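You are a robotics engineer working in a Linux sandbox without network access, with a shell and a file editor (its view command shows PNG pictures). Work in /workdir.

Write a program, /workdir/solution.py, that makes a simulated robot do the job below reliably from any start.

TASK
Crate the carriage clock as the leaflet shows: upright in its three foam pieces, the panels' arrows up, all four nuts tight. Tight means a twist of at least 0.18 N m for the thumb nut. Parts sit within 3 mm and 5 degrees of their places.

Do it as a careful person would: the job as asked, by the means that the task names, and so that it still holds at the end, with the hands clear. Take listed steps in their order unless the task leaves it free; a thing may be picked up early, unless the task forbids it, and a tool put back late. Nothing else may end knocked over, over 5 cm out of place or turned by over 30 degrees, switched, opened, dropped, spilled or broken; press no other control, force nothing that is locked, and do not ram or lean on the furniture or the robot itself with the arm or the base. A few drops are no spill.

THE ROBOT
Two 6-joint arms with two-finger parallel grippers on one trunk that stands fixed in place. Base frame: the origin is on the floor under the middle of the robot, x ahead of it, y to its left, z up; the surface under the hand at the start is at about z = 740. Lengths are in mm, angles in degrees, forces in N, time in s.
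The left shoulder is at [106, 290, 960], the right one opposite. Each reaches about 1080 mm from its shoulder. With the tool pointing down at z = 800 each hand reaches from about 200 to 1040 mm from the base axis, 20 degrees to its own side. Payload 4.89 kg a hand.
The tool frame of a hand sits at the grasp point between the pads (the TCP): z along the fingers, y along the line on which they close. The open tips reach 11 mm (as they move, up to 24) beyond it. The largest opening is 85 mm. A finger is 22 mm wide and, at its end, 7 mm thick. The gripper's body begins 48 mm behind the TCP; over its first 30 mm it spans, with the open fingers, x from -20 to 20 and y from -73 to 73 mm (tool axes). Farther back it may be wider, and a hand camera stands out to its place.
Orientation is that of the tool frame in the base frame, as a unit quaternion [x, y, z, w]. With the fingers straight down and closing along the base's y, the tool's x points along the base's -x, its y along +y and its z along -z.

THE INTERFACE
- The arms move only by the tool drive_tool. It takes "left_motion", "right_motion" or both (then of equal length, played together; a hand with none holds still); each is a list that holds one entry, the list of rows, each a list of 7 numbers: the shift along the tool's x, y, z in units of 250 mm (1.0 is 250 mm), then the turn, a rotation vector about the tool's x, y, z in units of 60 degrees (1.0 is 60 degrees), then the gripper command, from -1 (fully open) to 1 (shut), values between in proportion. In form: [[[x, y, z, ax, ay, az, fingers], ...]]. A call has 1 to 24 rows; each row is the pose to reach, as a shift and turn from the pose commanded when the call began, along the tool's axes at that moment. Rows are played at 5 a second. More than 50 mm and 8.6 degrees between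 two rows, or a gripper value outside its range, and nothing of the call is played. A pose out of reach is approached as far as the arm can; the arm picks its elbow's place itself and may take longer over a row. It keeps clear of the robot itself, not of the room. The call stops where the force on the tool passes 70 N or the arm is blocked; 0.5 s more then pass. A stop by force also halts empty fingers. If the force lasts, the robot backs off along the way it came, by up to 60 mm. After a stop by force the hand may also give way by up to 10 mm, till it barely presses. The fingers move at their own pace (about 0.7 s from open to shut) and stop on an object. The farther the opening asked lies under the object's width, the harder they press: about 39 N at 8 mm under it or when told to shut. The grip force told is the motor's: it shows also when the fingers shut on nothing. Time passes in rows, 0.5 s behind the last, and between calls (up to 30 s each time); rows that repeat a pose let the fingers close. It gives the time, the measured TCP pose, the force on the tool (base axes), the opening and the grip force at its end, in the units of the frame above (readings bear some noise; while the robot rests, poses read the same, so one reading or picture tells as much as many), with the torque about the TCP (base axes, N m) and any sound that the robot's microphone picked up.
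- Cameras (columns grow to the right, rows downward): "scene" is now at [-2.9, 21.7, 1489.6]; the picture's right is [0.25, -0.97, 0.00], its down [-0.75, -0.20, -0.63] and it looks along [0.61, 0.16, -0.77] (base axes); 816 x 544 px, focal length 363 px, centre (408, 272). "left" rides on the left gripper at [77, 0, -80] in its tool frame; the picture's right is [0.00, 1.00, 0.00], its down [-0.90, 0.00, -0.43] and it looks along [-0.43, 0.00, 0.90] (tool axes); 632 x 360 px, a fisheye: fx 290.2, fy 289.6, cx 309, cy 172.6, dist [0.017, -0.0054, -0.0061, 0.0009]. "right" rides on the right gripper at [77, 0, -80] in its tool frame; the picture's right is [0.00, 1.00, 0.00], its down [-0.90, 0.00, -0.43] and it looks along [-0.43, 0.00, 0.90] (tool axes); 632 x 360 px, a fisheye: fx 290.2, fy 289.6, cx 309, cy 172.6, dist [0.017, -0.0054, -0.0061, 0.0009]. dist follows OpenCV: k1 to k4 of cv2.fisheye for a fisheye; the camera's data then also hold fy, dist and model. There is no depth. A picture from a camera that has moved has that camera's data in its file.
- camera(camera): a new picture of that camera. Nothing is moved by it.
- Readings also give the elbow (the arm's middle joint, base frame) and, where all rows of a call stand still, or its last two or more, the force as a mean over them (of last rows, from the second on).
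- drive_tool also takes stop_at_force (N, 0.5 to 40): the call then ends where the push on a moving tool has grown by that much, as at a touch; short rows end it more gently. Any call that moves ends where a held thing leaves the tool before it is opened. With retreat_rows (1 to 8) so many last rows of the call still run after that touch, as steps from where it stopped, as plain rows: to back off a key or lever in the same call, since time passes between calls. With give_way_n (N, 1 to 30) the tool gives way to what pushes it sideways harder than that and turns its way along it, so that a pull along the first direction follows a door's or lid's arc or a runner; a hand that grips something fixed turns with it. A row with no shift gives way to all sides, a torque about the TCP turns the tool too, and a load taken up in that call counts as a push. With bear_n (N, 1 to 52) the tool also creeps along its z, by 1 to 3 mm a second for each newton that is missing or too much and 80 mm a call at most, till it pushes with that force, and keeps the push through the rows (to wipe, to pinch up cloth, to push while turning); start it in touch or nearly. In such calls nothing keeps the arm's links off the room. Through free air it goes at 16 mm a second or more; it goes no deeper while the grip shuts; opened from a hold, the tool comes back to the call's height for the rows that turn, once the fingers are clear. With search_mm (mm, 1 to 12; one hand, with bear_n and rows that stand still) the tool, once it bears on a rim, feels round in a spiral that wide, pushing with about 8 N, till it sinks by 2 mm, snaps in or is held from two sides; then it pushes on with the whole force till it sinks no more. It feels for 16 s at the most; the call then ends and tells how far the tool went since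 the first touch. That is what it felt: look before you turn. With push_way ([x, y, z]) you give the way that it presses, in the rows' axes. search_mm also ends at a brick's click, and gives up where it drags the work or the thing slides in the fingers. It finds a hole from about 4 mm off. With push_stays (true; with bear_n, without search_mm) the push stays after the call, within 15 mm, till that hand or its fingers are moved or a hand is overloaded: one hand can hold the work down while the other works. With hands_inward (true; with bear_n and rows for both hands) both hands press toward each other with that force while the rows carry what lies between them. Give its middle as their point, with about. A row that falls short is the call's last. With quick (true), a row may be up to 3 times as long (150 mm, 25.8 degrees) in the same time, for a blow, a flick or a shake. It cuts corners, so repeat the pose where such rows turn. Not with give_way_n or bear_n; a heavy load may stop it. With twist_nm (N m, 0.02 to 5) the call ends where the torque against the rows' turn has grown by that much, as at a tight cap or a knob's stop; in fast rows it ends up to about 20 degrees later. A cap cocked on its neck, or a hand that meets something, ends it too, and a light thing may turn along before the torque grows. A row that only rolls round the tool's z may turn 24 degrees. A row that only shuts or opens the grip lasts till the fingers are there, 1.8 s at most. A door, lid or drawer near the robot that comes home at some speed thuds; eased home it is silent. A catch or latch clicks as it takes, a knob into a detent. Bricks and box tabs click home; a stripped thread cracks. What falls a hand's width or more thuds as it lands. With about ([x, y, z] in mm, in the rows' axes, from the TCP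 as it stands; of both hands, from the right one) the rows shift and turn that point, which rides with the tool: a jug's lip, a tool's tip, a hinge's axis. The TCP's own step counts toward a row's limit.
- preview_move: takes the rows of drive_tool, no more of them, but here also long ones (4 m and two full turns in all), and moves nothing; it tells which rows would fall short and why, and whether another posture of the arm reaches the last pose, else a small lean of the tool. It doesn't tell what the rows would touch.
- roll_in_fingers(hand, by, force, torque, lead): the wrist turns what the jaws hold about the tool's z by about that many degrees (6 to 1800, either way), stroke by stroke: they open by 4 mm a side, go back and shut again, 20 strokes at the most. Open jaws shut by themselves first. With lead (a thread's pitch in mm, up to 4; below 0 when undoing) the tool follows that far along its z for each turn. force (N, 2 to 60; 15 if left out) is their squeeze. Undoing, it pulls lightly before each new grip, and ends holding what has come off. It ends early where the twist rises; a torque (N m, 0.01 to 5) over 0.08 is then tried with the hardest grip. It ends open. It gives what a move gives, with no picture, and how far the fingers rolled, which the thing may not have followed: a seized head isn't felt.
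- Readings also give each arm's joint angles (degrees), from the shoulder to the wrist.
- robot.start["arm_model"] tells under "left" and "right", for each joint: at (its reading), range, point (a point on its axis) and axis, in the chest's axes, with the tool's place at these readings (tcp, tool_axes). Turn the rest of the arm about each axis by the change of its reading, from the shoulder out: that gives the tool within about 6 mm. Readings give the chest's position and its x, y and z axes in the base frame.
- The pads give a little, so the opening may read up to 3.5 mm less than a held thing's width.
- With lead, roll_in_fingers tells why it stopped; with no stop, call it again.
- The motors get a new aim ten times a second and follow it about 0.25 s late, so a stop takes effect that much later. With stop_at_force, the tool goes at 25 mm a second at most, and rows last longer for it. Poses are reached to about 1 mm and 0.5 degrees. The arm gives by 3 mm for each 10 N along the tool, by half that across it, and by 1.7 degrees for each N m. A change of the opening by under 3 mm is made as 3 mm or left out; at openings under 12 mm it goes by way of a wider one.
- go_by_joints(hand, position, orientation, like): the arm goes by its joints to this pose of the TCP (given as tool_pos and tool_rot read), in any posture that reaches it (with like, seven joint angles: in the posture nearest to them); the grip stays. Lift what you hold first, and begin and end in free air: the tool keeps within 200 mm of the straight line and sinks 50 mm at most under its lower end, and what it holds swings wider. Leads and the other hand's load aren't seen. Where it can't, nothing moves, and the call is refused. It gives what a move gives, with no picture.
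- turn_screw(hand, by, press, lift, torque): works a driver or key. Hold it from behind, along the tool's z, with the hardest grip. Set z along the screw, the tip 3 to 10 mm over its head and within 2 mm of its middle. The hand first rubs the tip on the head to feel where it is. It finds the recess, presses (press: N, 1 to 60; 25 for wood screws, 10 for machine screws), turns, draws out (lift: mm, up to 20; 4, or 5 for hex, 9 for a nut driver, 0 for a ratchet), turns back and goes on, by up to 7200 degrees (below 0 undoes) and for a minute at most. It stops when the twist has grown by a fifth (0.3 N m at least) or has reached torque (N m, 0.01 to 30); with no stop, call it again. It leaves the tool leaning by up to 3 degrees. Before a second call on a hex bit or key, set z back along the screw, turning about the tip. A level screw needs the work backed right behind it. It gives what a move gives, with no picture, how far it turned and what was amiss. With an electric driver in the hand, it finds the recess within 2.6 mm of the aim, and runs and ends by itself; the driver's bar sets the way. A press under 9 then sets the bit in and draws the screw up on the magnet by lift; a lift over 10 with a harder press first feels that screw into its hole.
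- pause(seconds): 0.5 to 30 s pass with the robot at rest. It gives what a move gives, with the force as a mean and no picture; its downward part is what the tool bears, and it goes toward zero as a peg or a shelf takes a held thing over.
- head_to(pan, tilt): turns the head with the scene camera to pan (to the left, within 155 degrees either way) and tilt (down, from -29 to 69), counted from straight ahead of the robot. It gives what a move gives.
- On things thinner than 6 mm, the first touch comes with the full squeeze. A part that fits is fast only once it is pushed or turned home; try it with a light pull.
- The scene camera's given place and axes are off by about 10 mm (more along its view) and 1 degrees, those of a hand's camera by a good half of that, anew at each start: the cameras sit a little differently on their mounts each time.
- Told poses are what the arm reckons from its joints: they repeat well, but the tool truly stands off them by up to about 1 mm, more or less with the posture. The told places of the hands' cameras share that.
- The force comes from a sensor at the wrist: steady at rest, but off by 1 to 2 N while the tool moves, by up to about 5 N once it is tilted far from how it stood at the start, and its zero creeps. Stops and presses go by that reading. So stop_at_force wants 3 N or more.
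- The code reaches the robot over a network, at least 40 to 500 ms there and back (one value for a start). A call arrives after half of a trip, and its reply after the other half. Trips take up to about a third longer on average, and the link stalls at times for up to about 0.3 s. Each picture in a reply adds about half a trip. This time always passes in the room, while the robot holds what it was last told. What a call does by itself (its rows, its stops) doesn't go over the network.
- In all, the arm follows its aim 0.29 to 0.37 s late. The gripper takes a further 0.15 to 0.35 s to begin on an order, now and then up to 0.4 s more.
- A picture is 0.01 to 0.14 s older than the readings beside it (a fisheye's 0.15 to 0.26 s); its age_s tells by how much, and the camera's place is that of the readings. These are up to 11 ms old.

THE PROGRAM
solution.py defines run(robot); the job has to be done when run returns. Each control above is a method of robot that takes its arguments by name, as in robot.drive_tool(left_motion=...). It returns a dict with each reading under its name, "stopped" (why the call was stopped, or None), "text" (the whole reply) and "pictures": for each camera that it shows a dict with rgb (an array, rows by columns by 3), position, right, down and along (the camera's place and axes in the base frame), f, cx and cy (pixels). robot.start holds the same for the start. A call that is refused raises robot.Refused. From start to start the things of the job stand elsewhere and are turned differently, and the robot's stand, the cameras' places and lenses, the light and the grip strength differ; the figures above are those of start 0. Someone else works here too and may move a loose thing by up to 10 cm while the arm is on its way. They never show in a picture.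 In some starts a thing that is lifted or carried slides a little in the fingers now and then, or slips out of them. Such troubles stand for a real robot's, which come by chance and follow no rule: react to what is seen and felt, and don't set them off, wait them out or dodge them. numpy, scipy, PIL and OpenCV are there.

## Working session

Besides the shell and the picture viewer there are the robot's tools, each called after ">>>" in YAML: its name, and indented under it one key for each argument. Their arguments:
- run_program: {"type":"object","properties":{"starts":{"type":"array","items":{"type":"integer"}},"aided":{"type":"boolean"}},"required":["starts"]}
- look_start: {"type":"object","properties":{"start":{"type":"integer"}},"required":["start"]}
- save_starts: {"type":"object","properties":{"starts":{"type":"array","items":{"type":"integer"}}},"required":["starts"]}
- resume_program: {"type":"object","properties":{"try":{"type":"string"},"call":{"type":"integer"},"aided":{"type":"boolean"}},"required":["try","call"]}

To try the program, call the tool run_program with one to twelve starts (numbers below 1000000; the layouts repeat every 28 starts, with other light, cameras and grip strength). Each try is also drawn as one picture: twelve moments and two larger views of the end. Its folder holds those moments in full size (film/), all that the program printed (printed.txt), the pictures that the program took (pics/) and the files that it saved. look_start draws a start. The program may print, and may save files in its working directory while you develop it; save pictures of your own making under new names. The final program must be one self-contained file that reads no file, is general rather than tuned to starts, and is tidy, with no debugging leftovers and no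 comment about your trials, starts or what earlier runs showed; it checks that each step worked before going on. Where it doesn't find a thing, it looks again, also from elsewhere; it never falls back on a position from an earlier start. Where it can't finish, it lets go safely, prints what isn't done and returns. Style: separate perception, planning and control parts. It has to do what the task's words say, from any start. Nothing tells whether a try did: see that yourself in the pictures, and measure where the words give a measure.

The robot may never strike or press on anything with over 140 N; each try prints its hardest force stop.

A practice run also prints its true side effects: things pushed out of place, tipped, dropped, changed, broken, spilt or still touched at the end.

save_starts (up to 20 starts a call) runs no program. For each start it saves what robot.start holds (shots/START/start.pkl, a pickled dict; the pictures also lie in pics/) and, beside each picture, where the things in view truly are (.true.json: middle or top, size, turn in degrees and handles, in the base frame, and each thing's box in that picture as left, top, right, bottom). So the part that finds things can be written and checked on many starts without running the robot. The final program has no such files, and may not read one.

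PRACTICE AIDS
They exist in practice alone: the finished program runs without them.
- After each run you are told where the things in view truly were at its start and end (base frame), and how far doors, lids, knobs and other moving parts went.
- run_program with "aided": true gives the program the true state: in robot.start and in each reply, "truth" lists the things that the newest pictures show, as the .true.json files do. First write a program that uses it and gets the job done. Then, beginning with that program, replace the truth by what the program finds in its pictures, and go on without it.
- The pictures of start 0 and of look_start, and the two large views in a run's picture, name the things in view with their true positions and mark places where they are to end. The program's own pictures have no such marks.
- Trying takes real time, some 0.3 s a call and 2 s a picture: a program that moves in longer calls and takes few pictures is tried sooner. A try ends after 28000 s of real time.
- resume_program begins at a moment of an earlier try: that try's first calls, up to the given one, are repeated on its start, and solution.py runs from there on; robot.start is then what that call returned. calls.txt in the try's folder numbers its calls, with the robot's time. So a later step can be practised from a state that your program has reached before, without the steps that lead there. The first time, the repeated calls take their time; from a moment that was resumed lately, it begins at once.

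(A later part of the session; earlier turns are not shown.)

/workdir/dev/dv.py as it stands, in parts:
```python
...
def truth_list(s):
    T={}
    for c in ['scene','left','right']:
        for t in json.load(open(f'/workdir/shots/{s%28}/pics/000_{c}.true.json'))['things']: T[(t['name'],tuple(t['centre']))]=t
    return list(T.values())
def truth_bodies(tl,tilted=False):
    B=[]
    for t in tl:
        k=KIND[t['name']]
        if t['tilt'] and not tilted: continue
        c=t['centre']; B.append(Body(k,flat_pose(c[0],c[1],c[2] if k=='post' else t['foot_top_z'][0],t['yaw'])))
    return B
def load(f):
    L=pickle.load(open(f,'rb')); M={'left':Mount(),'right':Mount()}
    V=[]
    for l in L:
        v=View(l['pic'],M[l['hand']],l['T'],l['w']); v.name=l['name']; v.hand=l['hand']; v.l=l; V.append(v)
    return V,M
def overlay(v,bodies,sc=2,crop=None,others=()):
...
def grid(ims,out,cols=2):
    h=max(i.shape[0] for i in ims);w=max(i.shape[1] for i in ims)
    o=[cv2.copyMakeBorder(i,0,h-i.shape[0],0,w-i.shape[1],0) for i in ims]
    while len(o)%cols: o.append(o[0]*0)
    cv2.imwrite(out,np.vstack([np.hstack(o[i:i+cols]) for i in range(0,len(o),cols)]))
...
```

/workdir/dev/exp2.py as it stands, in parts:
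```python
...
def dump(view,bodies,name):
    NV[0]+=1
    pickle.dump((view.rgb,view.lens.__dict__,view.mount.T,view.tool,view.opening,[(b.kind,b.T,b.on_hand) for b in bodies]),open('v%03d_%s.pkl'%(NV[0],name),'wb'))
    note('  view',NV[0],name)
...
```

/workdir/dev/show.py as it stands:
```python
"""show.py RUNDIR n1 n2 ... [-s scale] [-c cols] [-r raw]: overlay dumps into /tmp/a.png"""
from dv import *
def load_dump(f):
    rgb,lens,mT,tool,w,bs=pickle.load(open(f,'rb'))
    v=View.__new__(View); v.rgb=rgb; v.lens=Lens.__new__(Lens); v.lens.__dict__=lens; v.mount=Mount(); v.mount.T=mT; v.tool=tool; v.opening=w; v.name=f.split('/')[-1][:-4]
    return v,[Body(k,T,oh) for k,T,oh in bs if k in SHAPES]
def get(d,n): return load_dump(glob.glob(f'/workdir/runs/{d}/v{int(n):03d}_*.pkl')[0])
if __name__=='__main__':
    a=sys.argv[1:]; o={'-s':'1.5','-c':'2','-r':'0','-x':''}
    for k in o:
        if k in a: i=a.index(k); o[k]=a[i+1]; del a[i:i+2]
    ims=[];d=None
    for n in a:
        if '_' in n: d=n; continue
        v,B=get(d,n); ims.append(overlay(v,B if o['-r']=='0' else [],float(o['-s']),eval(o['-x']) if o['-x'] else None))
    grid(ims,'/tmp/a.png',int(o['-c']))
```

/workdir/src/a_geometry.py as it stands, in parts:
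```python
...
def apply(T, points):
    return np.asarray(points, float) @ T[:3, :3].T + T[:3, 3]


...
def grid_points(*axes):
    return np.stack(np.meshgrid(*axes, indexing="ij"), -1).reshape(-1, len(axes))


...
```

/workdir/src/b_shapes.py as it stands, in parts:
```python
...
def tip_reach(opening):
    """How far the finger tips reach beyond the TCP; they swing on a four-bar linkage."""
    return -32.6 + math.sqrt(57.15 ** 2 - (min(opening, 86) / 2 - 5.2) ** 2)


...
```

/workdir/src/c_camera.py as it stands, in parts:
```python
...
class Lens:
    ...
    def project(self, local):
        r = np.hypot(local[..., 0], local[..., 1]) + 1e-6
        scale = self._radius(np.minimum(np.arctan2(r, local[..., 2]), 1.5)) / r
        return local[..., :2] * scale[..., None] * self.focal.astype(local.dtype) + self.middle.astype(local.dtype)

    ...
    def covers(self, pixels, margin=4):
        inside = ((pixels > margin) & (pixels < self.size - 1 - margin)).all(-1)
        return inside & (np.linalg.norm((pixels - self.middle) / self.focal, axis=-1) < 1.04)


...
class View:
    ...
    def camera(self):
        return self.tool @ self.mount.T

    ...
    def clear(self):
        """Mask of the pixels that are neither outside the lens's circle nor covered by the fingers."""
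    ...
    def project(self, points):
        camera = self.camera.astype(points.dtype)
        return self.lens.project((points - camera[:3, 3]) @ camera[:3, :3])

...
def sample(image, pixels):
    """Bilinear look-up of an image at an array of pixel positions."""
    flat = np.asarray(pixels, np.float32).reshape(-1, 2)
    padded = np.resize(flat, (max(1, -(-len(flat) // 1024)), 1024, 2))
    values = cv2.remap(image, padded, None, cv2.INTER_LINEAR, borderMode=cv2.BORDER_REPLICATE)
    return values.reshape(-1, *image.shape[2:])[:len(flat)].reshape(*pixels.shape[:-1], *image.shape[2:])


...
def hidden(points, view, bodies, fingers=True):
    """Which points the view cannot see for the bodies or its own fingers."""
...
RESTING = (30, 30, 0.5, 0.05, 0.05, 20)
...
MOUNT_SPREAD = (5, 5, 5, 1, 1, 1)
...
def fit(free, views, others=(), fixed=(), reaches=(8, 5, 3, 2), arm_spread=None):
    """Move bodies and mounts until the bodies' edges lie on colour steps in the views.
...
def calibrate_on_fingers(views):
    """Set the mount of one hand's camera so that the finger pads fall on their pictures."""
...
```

```bash
cd /workdir; L=runs/007_start9/log.txt; grep -v '^cmd' $L | sed -n '/#173/,$p' | sed 's/drive l//' | cut -c1-330;  dev/py dev/show.py 007_start9 1 2 3 4 5 6 7 8 -s 1 -c 3
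```

```text
   #173   1 t 244.2 [474.3, 155.3, 1000.7] F [0.3, -0.1, -0.1] M [0.0, 0.02, 0.0] w 43.6 0.1  
   #174   1 t 245.1 [474.2, 155.5, 999.7] F [0.4, -0.1, 0.0] M [-0.01, 0.02, 0.0] w 43.6 0.1  
[array([402.38,  89.18, 752.  ]), array([434.76, 173.61, 752.  ]), array([454.37,  48.  , 752.  ])]
   #176   12 t 248.6 [435.5, 173.8, 826.1] F [0.6, 0.2, -0.3] M [-0.08, 0.07, -0.01] w 43.6 0.0  
   #177   1 t 249.6 [434.7, 173.4, 825.4] F [0.5, -0.4, 0.2] M [0.04, 0.06, -0.01] w 43.6 0.0  
   #178   1 t 250.6 [435.0, 173.5, 825.3] F [0.7, -0.4, 0.3] M [0.03, 0.07, -0.01] w 43.6 0.0  
   #179   1 t 251.5 [434.9, 173.8, 826.3] F [0.7, -0.1, 0.1] M [0.0, 0.1, 0.0] w 43.6 0.1  
  view 9 nut
[436.68 174.02 739.94] 0.6686611160354141
   #181   12 t 254.9 [437.0, 174.6, 791.1] F [0.7, -0.1, 0.3] M [0.0, 0.09, -0.02] w 43.6 0.0  
   #182   1 t 255.9 [436.4, 173.7, 790.4] F [0.6, 0.0, 0.2] M [0.0, 0.08, 0.01] w 43.6 0.2  
   #183   1 t 256.8 [436.6, 173.7, 790.7] F [0.4, -0.2, 0.3] M [0.02, 0.06, 0.0] w 43.6 0.1  
   #184   1 t 257.8 [437.1, 174.0, 791.2] F [0.5, 0.3, 0.0] M [-0.06, 0.06, -0.01] w 43.6 0.0  
  view 10 nut
[438.1  174.17 739.85] 0.7314185281170055
   #186   1 t 258.9 [438.4, 174.0, 790.5] F [-0.2, -0.3, 0.3] M [0.01, -0.02, -0.01] w 43.6 0.1  
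   #187  {'stop_at_force': 4.0} 5 t 260.7 [438.0, 174.8, 766.0] F [1.2, -0.1, 0.2] M [0.0, 0.14, -0.01] w 43.6 0.1  
   #188  {'stop_at_force': 3} 7 t 262.7 [438.2, 174.7, 762.0] F [0.9, 0.2, 0.1] M [-0.04, 0.09, -0.01] w 43.6 0.1 stopped in row 7 (left hand): the force on the tool changed by as much as was asked; the commanded pose now lies on the row's line, as far along as the tool got {'stopped in row 7 (left hand)': "the force on the tool
   #189   1 t 263.7 [438.3, 173.7, 766.0] F [0.2, 0.0, -0.5] M [-0.03, 0.0, -0.03] w 43.6 0.1  
   #190   2 t 265.9 [438.3, 173.7, 766.1] F [0.2, 0.2, -0.6] M [-0.04, 0.02, -0.04] w 26.8 36.8  
   #191   6 t 267.9 [438.0, 173.8, 795.5] F [0.8, 0.4, -0.6] M [-0.1, 0.11, -0.02] w 26.8 36.6  
   #192   17 t 272.1 [506.0, 163.6, 963.8] F [-0.1, -0.3, -0.1] M [0.01, -0.03, 0.01] w 26.8 36.5  
   #193   1 t 273.1 [506.1, 163.7, 962.8] F [0.0, -0.2, -0.3] M [0.0, -0.02, 0.01] w 26.8 37.0  
   #194   1 t 274.0 [506.3, 163.6, 962.8] F [0.3, -0.5, -0.3] M [0.04, 0.02, 0.01] w 26.8 37.3  
   #195   1 t 275.0 [506.0, 163.7, 962.7] F [0.4, 0.1, 0.1] M [-0.03, 0.03, -0.01] w 26.8 37.4  
  view 11 nut_over
[-0.27  0.16 27.15] 0.5849209039666418
   #197   4 t 276.8 [506.9, 163.6, 943.4] F [0.5, 0.1, 0.2] M [-0.03, 0.08, 0.0] w 26.8 36.7  
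  view 12 nut_over
[-0.73  0.2  27.76] 0.6883079352914123
   #199   1 t 277.9 [506.4, 162.7, 943.6] F [0.5, -0.1, -0.2] M [-0.01, 0.09, -0.02] w 26.8 36.6  
aim [506.42 163.01 939.46]
   #200  {'stop_at_force': 3} 17 t 280.1 [506.8, 162.6, 938.5] F [0.4, 0.1, 0.5] M [-0.01, 0.05, -0.01] w 26.8 36.7 stopped in row 8 (left hand): the force on the tool changed by as much as was asked; the commanded pose now lies on the row's line, as far along as the tool got {'stopped in row 8 (left hand)': "the force on the to
  view 13 nut_touch
   #202 roll_ l {'by': 360, 'lead': 1, 'torque': 0.25} 0 t 302.5 [507.5, 163.0, 936.5] F [0.4, 0.2, 0.4] M [-0.04, 0.04, 0.0] w 0.0 29.4 the grip shut on nothing {'heard': 'thud', 'fingers rolled': 170.0, 'strokes': 2}
['t: 302.5', 'heard: thud', 'fingers rolled: 170.0', 'strokes: 2', 'stopped: the grip shut on nothing']
  view 14 nut_roll
nut z 167.50859586172032 0.23865519488728007
   #204 roll_ l {'by': 360, 'lead': 1, 'torque': 0.25} 0 t 304.9 [507.5, 163.0, 936.5] F [0.6, 0.2, 0.2] M [-0.05, 0.07, 0.0] w 0.0 29.7 the jaws are shut, and hold nothing {'fingers rolled': 0.0, 'strokes': 0}
['t: 304.9', 'fingers rolled: 0.0', 'strokes: 0', 'stopped: the jaws are shut, and hold nothing']
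  view 15 nut_roll
nut z 167.5079499500979 0.24024141761670803
   #206 roll_ l {'by': 720, 'lead': 1.5, 'torque': 0.25} 0 t 307.4 [507.5, 163.0, 936.5] F [0.6, 0.3, 0.4] M [-0.05, 0.06, 0.0] w 0.0 29.4 the jaws are shut, and hold nothing {'fingers rolled': 0.0, 'strokes': 0}
['t: 307.4', 'fingers rolled: 0.0', 'strokes: 0', 'stopped: the jaws are shut, and hold nothing']
  view 16 nut_roll
nut z 167.47750906214242 0.23897574573482222
   #208 roll_ l {'by': 720, 'lead': 1.5, 'torque': 0.25} 0 t 309.9 [507.5, 163.0, 936.5] F [0.5, 0.2, 0.2] M [-0.05, 0.05, 0.0] w 0.0 29.4 the jaws are shut, and hold nothing {'fingers rolled': 0.0, 'strokes': 0}
['t: 309.9', 'fingers rolled: 0.0', 'strokes: 0', 'stopped: the jaws are shut, and hold nothing']
  view 17 nut_roll
nut z 167.51562054952365 0.24491818092873147
   #210 roll_ l {'by': 1440, 'lead': 2, 'torque': 0.25} 0 t 312.2 [507.5, 163.0, 936.5] F [0.6, 0.3, 0.3] M [-0.06, 0.06, 0.0] w 0.0 29.8 the jaws are shut, and hold nothing {'fingers rolled': 0.0, 'strokes': 0}
['t: 312.2', 'fingers rolled: 0.0', 'strokes: 0', 'stopped: the jaws are shut, and hold nothing']
  view 18 nut_roll
nut z 167.50280974504597 0.24978854075489704
   #212 roll_ l {'by': 1800, 'lead': 2, 'torque': 0.25} 0 t 314.6 [507.5, 163.0, 936.5] F [0.4, 0.2, 0.2] M [-0.05, 0.05, 0.0] w 0.0 29.7 the jaws are shut, and hold nothing {'fingers rolled': 0.0, 'strokes': 0}
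['t: 314.6', 'fingers rolled: 0.0', 'strokes: 0', 'stopped: the jaws are shut, and hold nothing']
  view 19 nut_roll
nut z 167.54145388498478 0.25998319505679135
```

View /tmp/a.png

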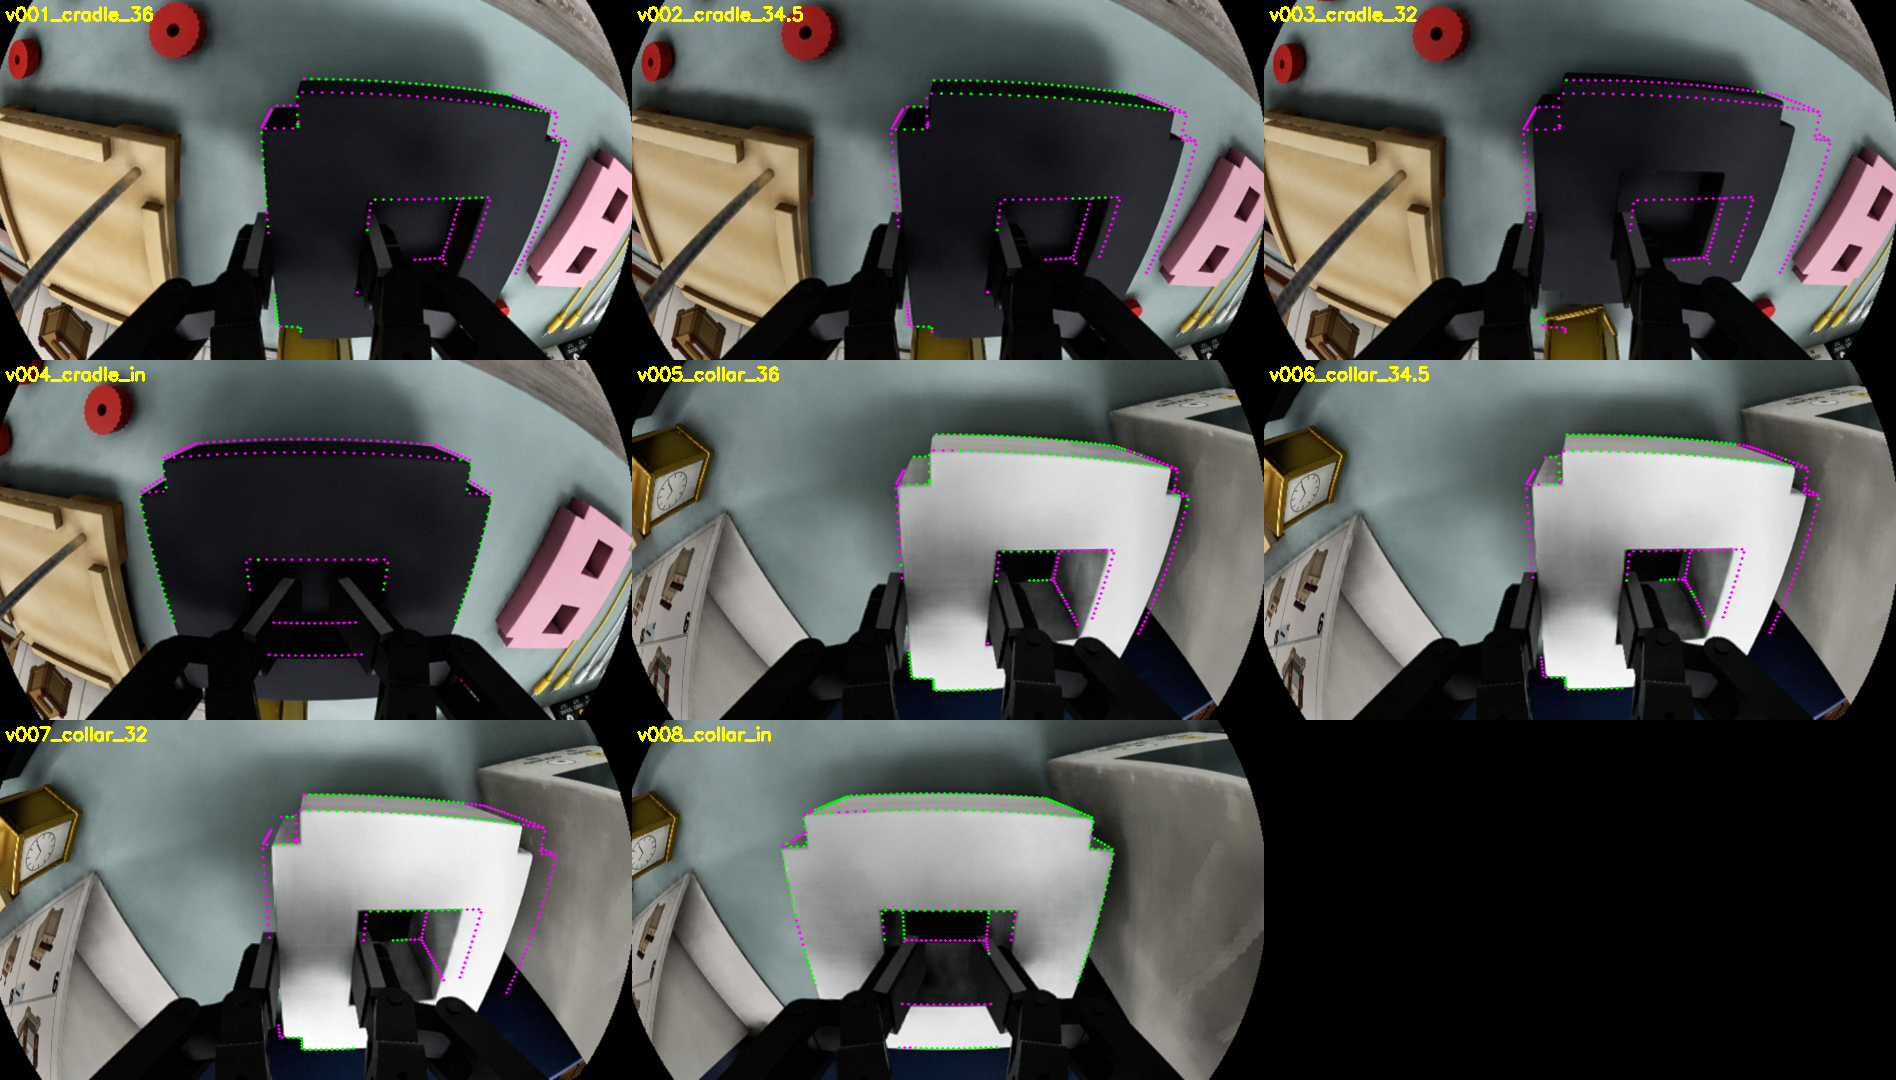

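```bash
cd /workdir
cat > solution.py <<'E'
import numpy as np
def run(robot):
    def show(tag,r):
        print(tag,r['t'],r['left_tool_pos'],'F',r['left_force'],'M',r['left_ft_torque'],'w',r['left_grip_width'],'q6',r['left_joint angles'][6],[l[:110] for l in r['text'].split('\n') if not l.startswith(('left_','right','chest','head','t:','left joints','left mean'))])
    def d(tag,rows,**k):
        r=robot.drive_tool(left_motion=[rows],**k); show(tag,r); return r
    still=[[0,0,0,0,0,0,1]]*2
    roll=lambda a,n:[[0,0,0,0,0,a*k/n/60,1] for k in range(1,n+1)]
    d('bear',still*2,bear_n=5)
    d('search',still,bear_n=8,search_mm=2)
    robot.camera(camera='left')
    d('back',roll(-160,8),bear_n=5)
    for i in range(4): d('on',roll(80,5),bear_n=5)
    robot.camera(camera='left')
    d('pull',[[0,0,-k*1/250,0,0,0,1] for k in range(1,5)],stop_at_force=5)
    robot.camera(camera='left')
E
```

```text
(no output)
```

>>> resume_program:
  try: "007_start9"
  call: 200
  aided: true

```text
start 9: the program ran to its end; ended at 297 s after 11 calls; force stops 0; side effects: cr nut0 is still touched; picture: runs/008_start9/film.png
truly, at the start (base frame, mm): crate base middle [575.0, 95.0, 826.0], turned -90.0 degrees; foam cradle middle [499.0, 301.0, 757.0], turned -168.0 degrees; foam collar middle [772.0, 497.0, 767.0], turned 70.0 degrees; foam pad middle [495.0, 519.0, 750.0], turned 176.0 degrees; carriage clock middle [633.0, 288.0, 778.0], turned 122.0 degrees; corner post middle [639.0, -220.0, 795.0], turned -9.0 degrees; side panel middle [450.0, -319.0, 800.0], turned -85.0 degrees; corner post middle [404.0, -51.0, 795.0], turned 153.0 degrees; side panel middle [489.0, -316.0, 800.0], turned -85.0 degrees; corner post middle [503.0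, -121.0, 803.0], turned -50.0 degrees; side panel middle [529.0, -313.0, 800.0], turned -85.0 degrees; corner post middle [500.0, -29.0, 795.0], turned 106.0 degrees; side panel middle [569.0, -310.0, 800.0], turned -85.0 degrees; crate top middle [761.0, -280.0, 750.0], turned -3.0 degrees; clamp bar middle [591.0, -93.0, 746.0], turned -88.0 degrees; clamp bar middle [638.0, -90.0, 746.0], turned -90.0 degrees
truly, at the end (base frame, mm): crate base middle [580.0, 103.0, 826.0], turned -63.0 degrees; foam cradle middle [500.0, 297.0, 757.0], turned -170.0 degrees; foam collar middle [773.0, 497.0, 767.0], turned 69.0 degrees; foam pad middle [495.0, 519.0, 750.0], turned 176.0 degrees; carriage clock middle [633.0, 288.0, 778.0], turned 122.0 degrees; corner post middle [639.0, -220.0, 795.0], turned -9.0 degrees; side panel middle [450.0, -319.0, 800.0], turned -85.0 degrees; corner post middle [404.0, -51.0, 795.0], turned 153.0 degrees; side panel middle [489.0, -316.0, 800.0], turned -85.0 degrees; corner post middle [503.0, -121.0, 803.0], turned -50.0 degrees; side panel middle [529.0, -313.0, 800.0], turned -85.0 degrees; corner post middle [500.0, -29.0, 795.0], turned 106.0 degrees; side panel middle [569.0, -310.0, 800.0], turned -85.0 degrees; crate top middle [761.0, -280.0, 750.0], turned -3.0 degrees; clamp bar middle [591.0, -93.0, 746.0], turned -88.0 degrees; clamp bar middle [638.0, -90.0, 746.0], turned -90.0 degrees
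bear 281.7 [506.9, 162.6, 938.5] F [-0.6, 0.5, 4.9] M [0.0, 0.05, -0.01] w 26.8 q6 15.1 []
search 286.0 [507.2, 162.3, 925.9] F [0.7, -0.3, 1.2] M [0.02, -0.01, -0.02] w 26.8 q6 15.0 ['the left tool went since the first touch: [0.4, -0.2, -12.6]', 'stopped in row 2 (left hand): it sank and bears again, or is held from two sides; the commanded pose is now th']
back 288.4 [505.8, 163.1, 926.2] F [1.4, 0.1, -0.5] M [-0.01, 0.19, -0.05] w 0.0 q6 140.8 ['stopped in row 8 (left hand): the held thing left the tool; the commanded pose is now the measured one']
on 290.1 [505.5, 163.2, 917.1] F [0.0, -0.3, 0.1] M [0.02, 0.0, -0.02] w 0.0 q6 57.8 []
on 291.9 [505.1, 162.9, 907.8] F [0.8, 0.2, 0.5] M [-0.06, 0.08, 0.0] w 0.0 q6 -21.9 []
on 293.6 [505.3, 163.1, 899.3] F [0.2, -0.3, -0.3] M [0.0, 0.02, 0.0] w 0.0 q6 -102.0 []
on 295.4 [506.6, 162.4, 895.3] F [3.9, -1.1, 5.4] M [-0.13, 0.21, 0.11] w 0.0 q6 -175.5 ['left hand out of reach, approached as far as the arm can: row 5 (row 5: joint 6 at its end (1 is at the should']
pull 297.1 [505.9, 163.0, 896.6] F [0.1, 0.3, 0.6] M [-0.06, 0.05, -0.04] w 0.0 q6 -175.4 ['stopped in row 4 (left hand): the force on the tool changed by as much as was asked; the commanded pose now li']
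```

```bash
cd /workdir; ls runs/008_start9/pics runs/008_start9/film | head -30; dev/py -c "
from show import *
ims=[overlay(*get('007_start9',n),2,(160,60,480,360)) for n in (10,12,13)]
v,B=get('007_start9',13); ims.append(overlay(v,[],2,(160,60,480,360)))
for f in sorted(glob.glob('runs/008_start9/pics/*left.png'))[-3:-1]: ims.append(cv2.resize(cv2.imread(f)[60:,160:480],None,fx=2,fy=2,interpolation=cv2.INTER_CUBIC))
grid(ims,'/tmp/a.png',3)"
```

```text
runs/008_start9/film:
00_0s.png
01_20s.png
02_38s.png
03_61s.png
04_79s.png
05_98s.png
06_118s.png
07_140s.png
08_168s.png
09_214s.png
10_256s.png
11_297s.png

runs/008_start9/pics:
237_left.json
237_left.png
244_left.json
244_left.png
246_left.json
246_left.png
```

View /tmp/a.png

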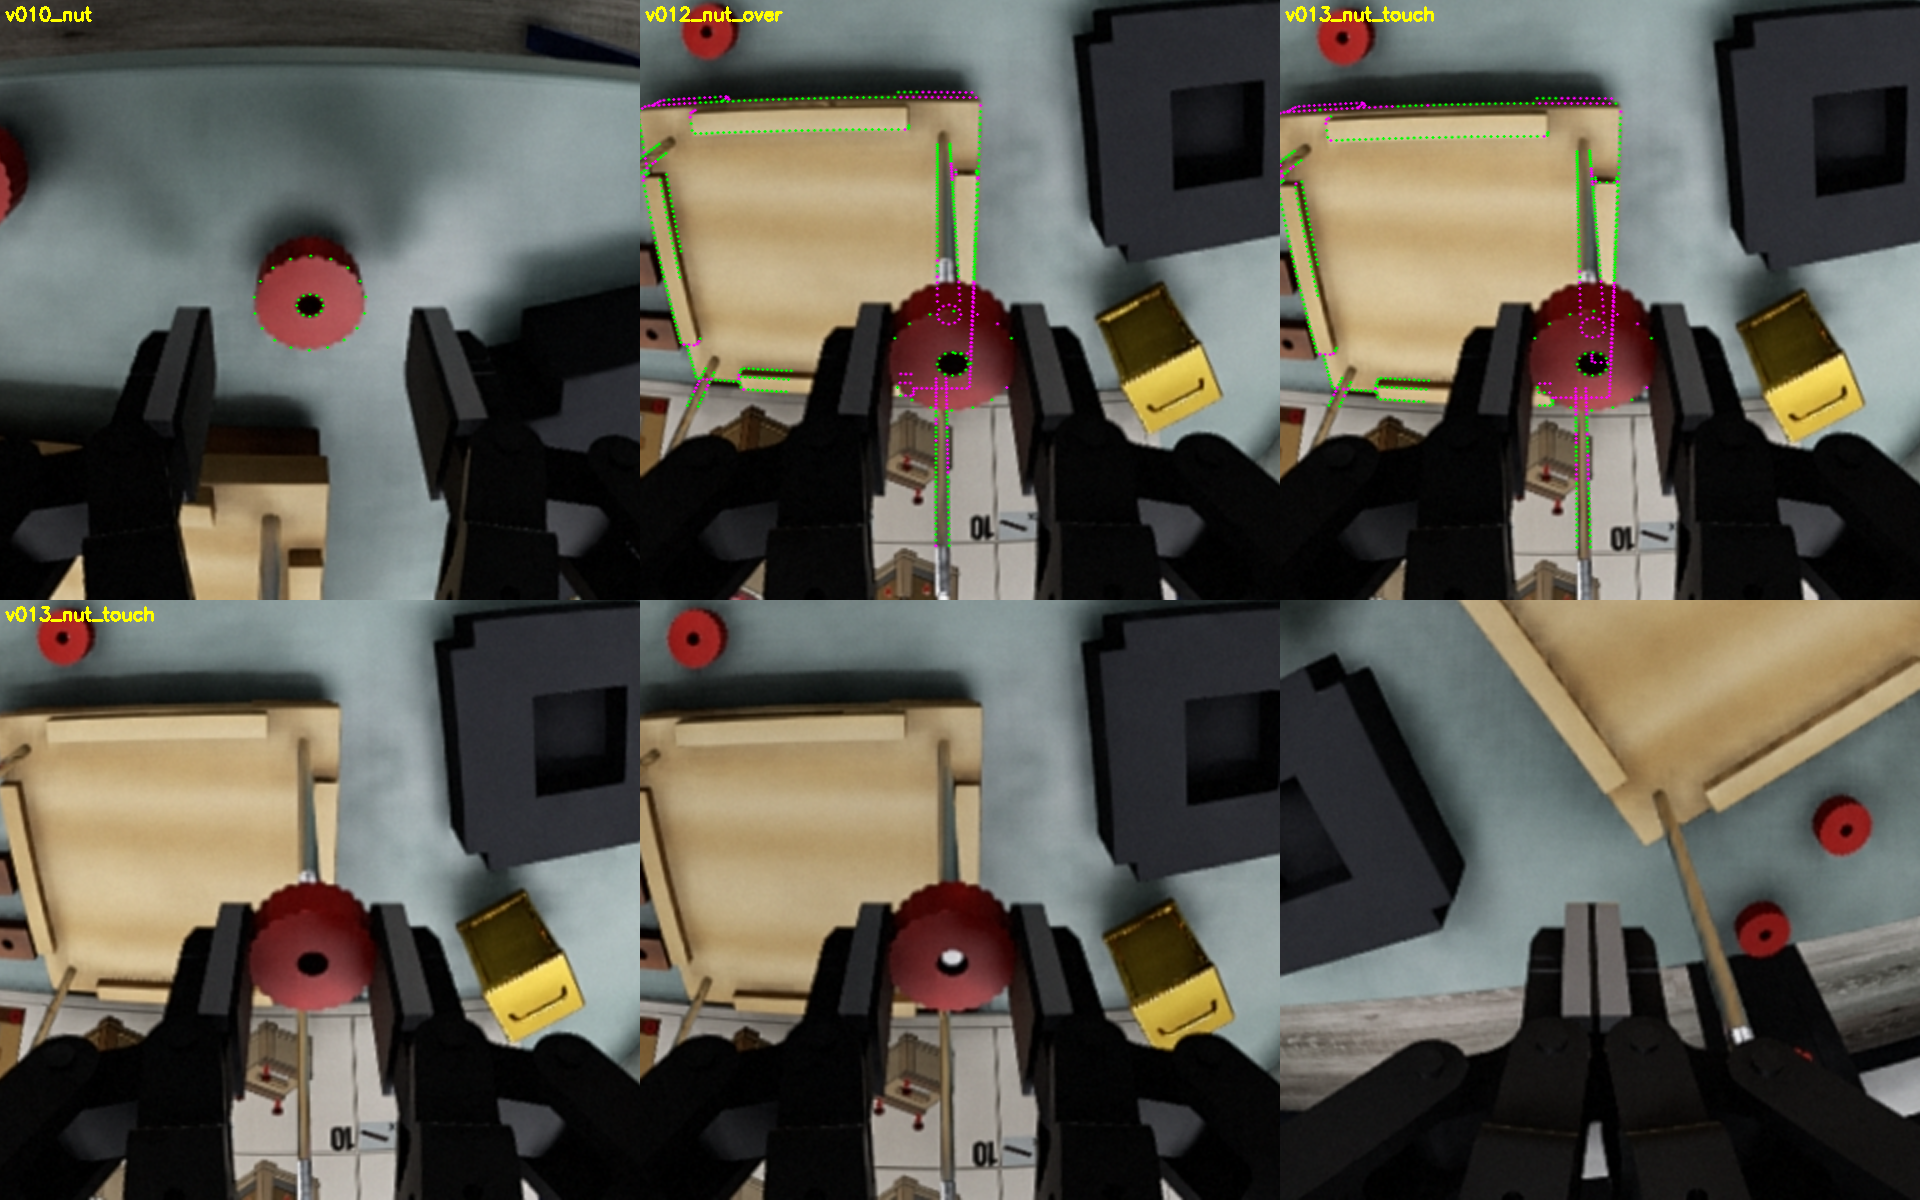

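```bash
cd /workdir; cat > solution.py <<'E'
import numpy as np
def run(robot):
    def show(tag,r):
        print(tag,r['t'],r['left_tool_pos'],'F',r['left_force'],'M',r['left_ft_torque'],'w',r['left_grip_width'],'q6',r['left_joint angles'][6],[l[:150] for l in r['text'].split('\n') if not l.startswith(('left_','right','chest','head','t:','left joints','left mean'))])
    def d(tag,rows,**k):
        r=robot.drive_tool(left_motion=[rows],**k); show(tag,r); return r
    still=[[0,0,0,0,0,0,1]]*2
    roll=lambda a,n:[[0,0,0,0,0,a*k/n/60,1] for k in range(1,n+1)]
    d('bear',still*2,bear_n=5)
    d('search',still,bear_n=8,search_mm=2)
    d('bear',still*4,bear_n=4)
    robot.camera(camera='left')
    for i in range(3):
        show('roll',robot.roll_in_fingers(hand='left',by=360,lead=1.25,torque=0.25))
        robot.camera(camera='left')
E
```

```text
(no output)
```

>>> resume_program:
  try: "007_start9"
  call: 200
  aided: true

```text
start 9: the program ran to its end; ended at 381 s after 10 calls; force stops 0; side effects: none; picture: runs/009_start9/film.png
truly, at the start (base frame, mm): crate base middle [575.0, 95.0, 826.0], turned -90.0 degrees; foam cradle middle [499.0, 301.0, 757.0], turned -168.0 degrees; foam collar middle [772.0, 497.0, 767.0], turned 70.0 degrees; foam pad middle [495.0, 519.0, 750.0], turned 176.0 degrees; carriage clock middle [633.0, 288.0, 778.0], turned 122.0 degrees; corner post middle [639.0, -220.0, 795.0], turned -9.0 degrees; side panel middle [450.0, -319.0, 800.0], turned -85.0 degrees; corner post middle [404.0, -51.0, 795.0], turned 153.0 degrees; side panel middle [489.0, -316.0, 800.0], turned -85.0 degrees; corner post middle [503.0, -121.0, 803.0], turned -50.0 degrees; side panel middle [529.0, -313.0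, 800.0], turned -85.0 degrees; corner post middle [500.0, -29.0, 795.0], turned 106.0 degrees; side panel middle [569.0, -310.0, 800.0], turned -85.0 degrees; crate top middle [761.0, -280.0, 750.0], turned -3.0 degrees; clamp bar middle [591.0, -93.0, 746.0], turned -88.0 degrees; clamp bar middle [638.0, -90.0, 746.0], turned -90.0 degrees
truly, at the end (base frame, mm): crate base middle [573.0, 97.0, 826.0], turned -90.0 degrees; foam cradle middle [500.0, 297.0, 757.0], turned -170.0 degrees; foam collar middle [773.0, 497.0, 767.0], turned 69.0 degrees; foam pad middle [495.0, 519.0, 750.0], turned 176.0 degrees; carriage clock middle [633.0, 288.0, 778.0], turned 122.0 degrees; corner post middle [639.0, -220.0, 795.0], turned -9.0 degrees; side panel middle [450.0, -319.0, 800.0], turned -85.0 degrees; corner post middle [404.0, -51.0, 795.0], turned 153.0 degrees; side panel middle [489.0, -316.0, 800.0], turned -85.0 degrees; corner post middle [503.0, -121.0, 803.0], turned -50.0 degrees; side panel middle [529.0, -313.0, 800.0], turned -85.0 degrees; corner post middle [500.0, -29.0, 795.0], turned 106.0 degrees; side panel middle [569.0, -310.0, 800.0], turned -85.0 degrees; crate top middle [761.0, -280.0, 750.0], turned -3.0 degrees; clamp bar middle [591.0, -93.0, 746.0], turned -88.0 degrees; clamp bar middle [638.0, -90.0, 746.0], turned -90.0 degrees
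bear 281.7 [506.9, 162.6, 938.5] F [-0.6, 0.5, 4.9] M [0.0, 0.05, -0.01] w 26.8 q6 15.1 []
search 286.0 [507.2, 162.3, 925.9] F [0.7, -0.3, 1.2] M [0.02, -0.01, -0.02] w 26.8 q6 15.0 ['the left tool went since the first touch: [0.4, -0.2, -12.6]', 'stopped in row 2 (left hand): it sank and bears again, or is held from two sides; the commanded pose is now the measured one']
bear 288.4 [507.2, 162.3, 925.8] F [-0.7, 0.1, 5.4] M [0.05, 0.02, -0.02] w 26.8 q6 15.0 []
roll 318.5 [505.1, 162.5, 924.9] F [0.4, 0.0, -0.2] M [-0.05, 0.05, 0.0] w 40.8 q6 15.6 ['fingers rolled: 360.0', 'strokes: 4']
roll 349.7 [505.5, 163.6, 924.0] F [0.1, 0.2, -0.1] M [-0.06, -0.01, -0.02] w 40.4 q6 16.3 ['fingers rolled: 360.0', 'strokes: 4']
roll 380.8 [504.8, 164.8, 923.6] F [0.8, 0.0, 0.4] M [-0.02, 0.11, -0.02] w 40.0 q6 16.5 ['fingers rolled: 360.0', 'strokes: 4']
```

```bash
cd /workdir; dev/py -c "
from show import *
ims=[]
for f in sorted(glob.glob('runs/009_start9/pics/*left.png'))[-4:]: ims.append(cv2.resize(cv2.imread(f)[160:320,236:396],None,fx=3,fy=3,interpolation=cv2.INTER_CUBIC))
grid(ims,'/tmp/a.png',4)"
```

```text
(no output)
```

View /tmp/a.png

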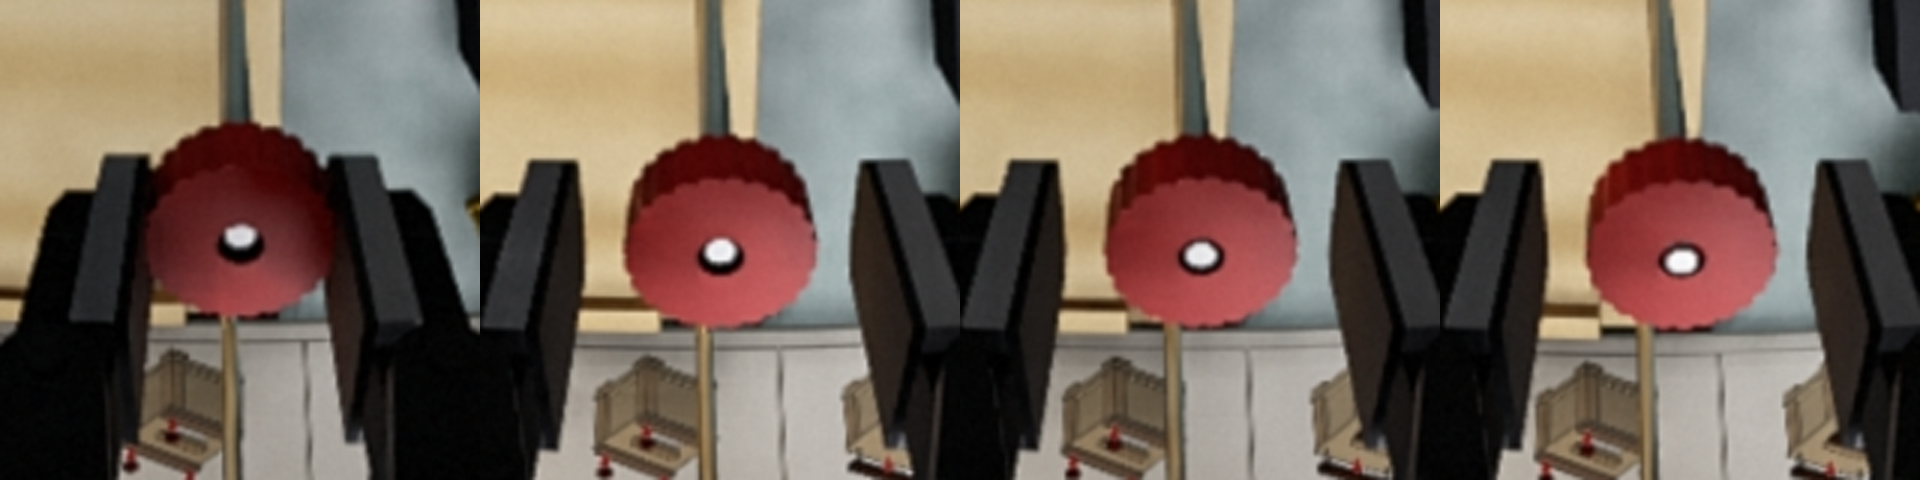

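```bash
cd /workdir
for r in 006_start9 006_start12 007_start9; do ls -l --time-style=+%T runs/$r/v001* runs/$r/log.txt runs/$r/film.png | awk '{print $6,$7}'; done; ls -l --time-style=+%T runs/009_start9/ solution.py | awk '{print $6,$7}'; sed -n 1,5p runs/009_start9/calls.txt | cut -c1-200
```

```text
00:00:00 runs/006_start9/film.png
14:19:09 runs/006_start9/log.txt
13:46:38 runs/006_start9/v001_cradle_pick.pkl
00:00:00 runs/006_start12/film.png
14:19:40 runs/006_start12/log.txt
13:46:38 runs/006_start12/v001_cradle_pick.pkl
00:00:00 runs/007_start9/film.png
14:36:34 runs/007_start9/log.txt
14:31:46 runs/007_start9/v001_cradle_36.pkl
14:48:41 solution.py
 
 
 
00:00:00 calls.txt
14:51:48 film
00:00:00 film.png
14:51:27 pics
14:51:26 printed.txt
14:48:53 solution.py
1 3.4 s drive_tool
2 3.5 s camera
3 3.6 s camera
4 6.3 s drive_tool
5 6.4 s camera
```

```bash
cd /workdir
grep -n -e 'left the tool' -e heard runs/006_start*/log.txt | cut -c1-60,150-260 | head -20; grep -h '^  held' runs/006_start9/log.txt | cut -c1-52 | awk 'NR>9' | paste - - - | head -14
cat > /tmp/t3.py <<'E'
from dv import *
D={}
for s in range(12):
    V,M=load(f'runs/005_start{s}/log.pkl')
    B=truth_bodies(truth_list(s))
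    for h in M:
        vs=[v for v in V if v.hand==h][:9]
        pads=calibrate_on_fingers(vs[2:5])
        fit({M[h]:MOUNT_SPREAD,**{b:RESTING for b in B if b.kind!='panel'}},vs,others=B,fixed=pads,reaches=(6,3))
        for v in vs:
            f=np.log(cv2.GaussianBlur(v.rgb,(0,0),1.2).astype(np.float32)+12)
            F=np.dstack([f[...,0]-f[...,1],f[...,2]-f[...,1],f.mean(2)])
            g=grid_points(np.arange(380,760,8.),np.arange(-560,700,8.),[740.]); px=v.project(g); ok=v.lens.covers(px); ok[ok]=sample(v.clear.astype(np.uint8),px[ok])>0
            ok[ok]=~hidden(g[ok],v,B)
            T=sample(F,px[ok]); t=np.median(T,0)
            D.setdefault('abs table',[]).append(t[None]); D.setdefault('table',[]).append(T-t)
            for b in B:
                rng=np.random.default_rng(0); bx=b.shape.boxes[np.argmax(np.prod(b.shape.boxes[:,1]-b.shape.boxes[:,0],1))]
                p=apply(b.T,bx.mean(0)+(rng.random((30,3))-.5)*.6*(bx[1]-bx[0])); px=v.project(p); ok=v.lens.covers(px)&~hidden(p,v,[o for o in B if o is not b])
                if ok.any(): D.setdefault(b.kind,[]).append(sample(F,px[ok])-t)
    pickle.dump(({h:M[h].T for h in M}),open(f'/tmp/mount{s}.pkl','wb'))
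for k,x in D.items():
    x=np.concatenate(x); print('%9s'%k,*[np.percentile(x[:,i],[2,15,50,85,98]) for i in range(3)])
E
dev/py /tmp/t3.py
```

```text
runs/006_start12/log.txt:683:   #464 drive l  8 t 767.2 [637ud, thud'}
runs/006_start9/log.txt:383:   #277 drive r  6 t 425.5 [639.}
runs/006_start9/log.txt:638:   #423 drive r  2 t 675.1 [511.d'}
runs/006_start9/log.txt:787:   #525 drive r  20 t 833.5 [615 'stops so far': '2, the hardest at 87 N'}
  held [ 0.02 -0.01 -0.13 -0.09  0.13 -0.15] 0.88	  held [ 0.02  0.   -0.04  0.03 -0.04  0.07] 0.88 ba	  held [ 0.06  0.02 -0.07  0.04  0.01 -0.04] 0.87 ba
  held [ 0.52  0.03 -0.17  0.37 -0.38  0.06] 0.86	  held [-0.27  0.08  0.27  0.1   0.01  0.03] 0.78 ba	  held [-0.04  0.01  0.04  0.02  0.05 -0.04] 0.82 ba
  held [-0.39 -0.07  0.45 -0.15  0.31 -0.25] 0.86	  held [ 0.03  0.02 -0.04  0.01  0.   -0.06] 0.86 ba	  held [-0.06  0.04  0.03  0.03  0.14 -0.07] 0.85 ba
  held [-2.72 -0.03  2.6  -0.27  2.85 -0.12] 0.57	  held [-1.34  0.31  3.58  0.66  0.38 -0.28] 0.49 ba	  held [ 0.47  0.08  0.2   0.05 -1.27 -0.27] 0.56 ba
  held [-0.18  0.31  1.45 -0.03 -0.09  0.13] 0.77	  held [-0.    0.21  1.5  -0.02  1.46 -0.14] 0.79 ba	  held [-0.13 -0.19  0.09  0.04 -0.76 -0.08] 0.77 ba
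  held [-0.96  0.49  2.42 -0.05 -0.48  0.11] 0.72	  held [ 0.25 -0.2  -1.33  0.03  0.58 -0.3 ] 0.66 ba	  held [ 0.07 -0.1  -0.75  0.01  0.5  -0.03] 0.69 ba
  held [-0.86  0.3   1.63 -0.03 -1.45  0.18] 0.75	  held [ 0.05 -0.33 -0.17  0.06  2.6  -0.06] 0.64 ba	  held [-0.93 -0.01 -0.28  0.06  1.94 -0.03] 0.72 ba
  held [-0.54  0.43  2.15 -0.04 -0.23 -0.  ] 0.72	  held [-0.14 -0.18  0.34  0.04 -1.67  0.32] 0.73 ba	  held [ 1.07  0.54 -0.85 -0.13 -0.06  1.11] 0.79 ba
  held [-0.35  0.24 -0.   -0.26 -0.04 -0.31] 0.21	  held [-0.27  0.09 -0.14 -0.03  0.97  0.04] 0.26 ba	  held [-0.15 -0.18  0.8   0.25 -1.11 -0.59] 0.25 ba
  held [ 0.32  0.16 -0.17  0.01 -0.12  0.05] 0.72	  held [ 0.25  0.19 -0.88 -1.14 -0.7  -0.3 ] 0.69 ba	  held [ 1.33 -0.51 -1.87  0.07  0.94 -1.49] 0.25 ba
  held [ 0.19 -0.11 -0.62  0.07 -0.   -0.05] 0.79	  held [  3.54   0.47  -2.07  -0.2  -13.72   0.22] 0	  held [  5.04  -0.18   1.03   0.1  -14.    -0.24] 0
  held [-0.28 -0.07  0.51  0.1  -0.29  0.15] 0.84	  held [ 0.08  0.05  0.65 -0.02 -0.67  0.05] 0.8 bas	  held [ 0.03 -0.    0.07 -0.   -0.08  0.02] 0.81 ba
abs table [-0.15 -0.13 -0.08 -0.04  0.06] [-0.11 -0.08 -0.05  0.    0.03] [4.64 4.89 4.99 5.14 5.26]
    table [-0.12 -0.04  0.    0.13  0.42] [-0.46 -0.08  0.    0.02  0.05] [-1.2  -0.43  0.    0.17  0.38]
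     base [0.08 0.16 0.2  0.24 0.28] [-0.37 -0.33 -0.27 -0.21 -0.17] [-0.06  0.08  0.17  0.27  0.42]
   cradle [-0.06  0.01  0.05  0.08  0.13] [-0.03  0.07  0.09  0.11  0.14] [-2.25 -1.79 -1.23 -0.97 -0.63]
   collar [0.02 0.06 0.08 0.11 0.15] [-0.02 -0.01  0.02  0.05  0.07] [-0.39  0.14  0.44  0.54  0.59]
      pad [0.2  0.27 0.33 0.4  0.47] [0.06 0.1  0.12 0.15 0.18] [-0.3   0.23  0.32  0.39  0.64]
     post [0.25 0.36 0.46 0.53 0.61] [-0.76 -0.68 -0.61 -0.47 -0.38] [-1.71 -1.07 -0.67 -0.27  0.12]
      bar [0.25 0.34 0.45 0.52 0.58] [-0.49 -0.33 -0.25 -0.16 -0.1 ] [-1.   -0.64 -0.42 -0.24 -0.03]
    clock [0.03 0.12 0.27 0.38 0.52] [-1.31 -1.17 -0.94 -0.13  0.01] [-1.35 -1.02 -0.43  0.13  0.43]
      top [0.05 0.11 0.22 0.29 0.4 ] [-0.49 -0.38 -0.28  0.01  0.06] [-0.55 -0.07  0.12  0.4   0.56]
    panel [0.15 0.24 0.35 0.45 0.6 ] [-0.61 -0.52 -0.43 -0.32 -0.23] [-1.85 -1.43 -0.76 -0.14  0.21]
```

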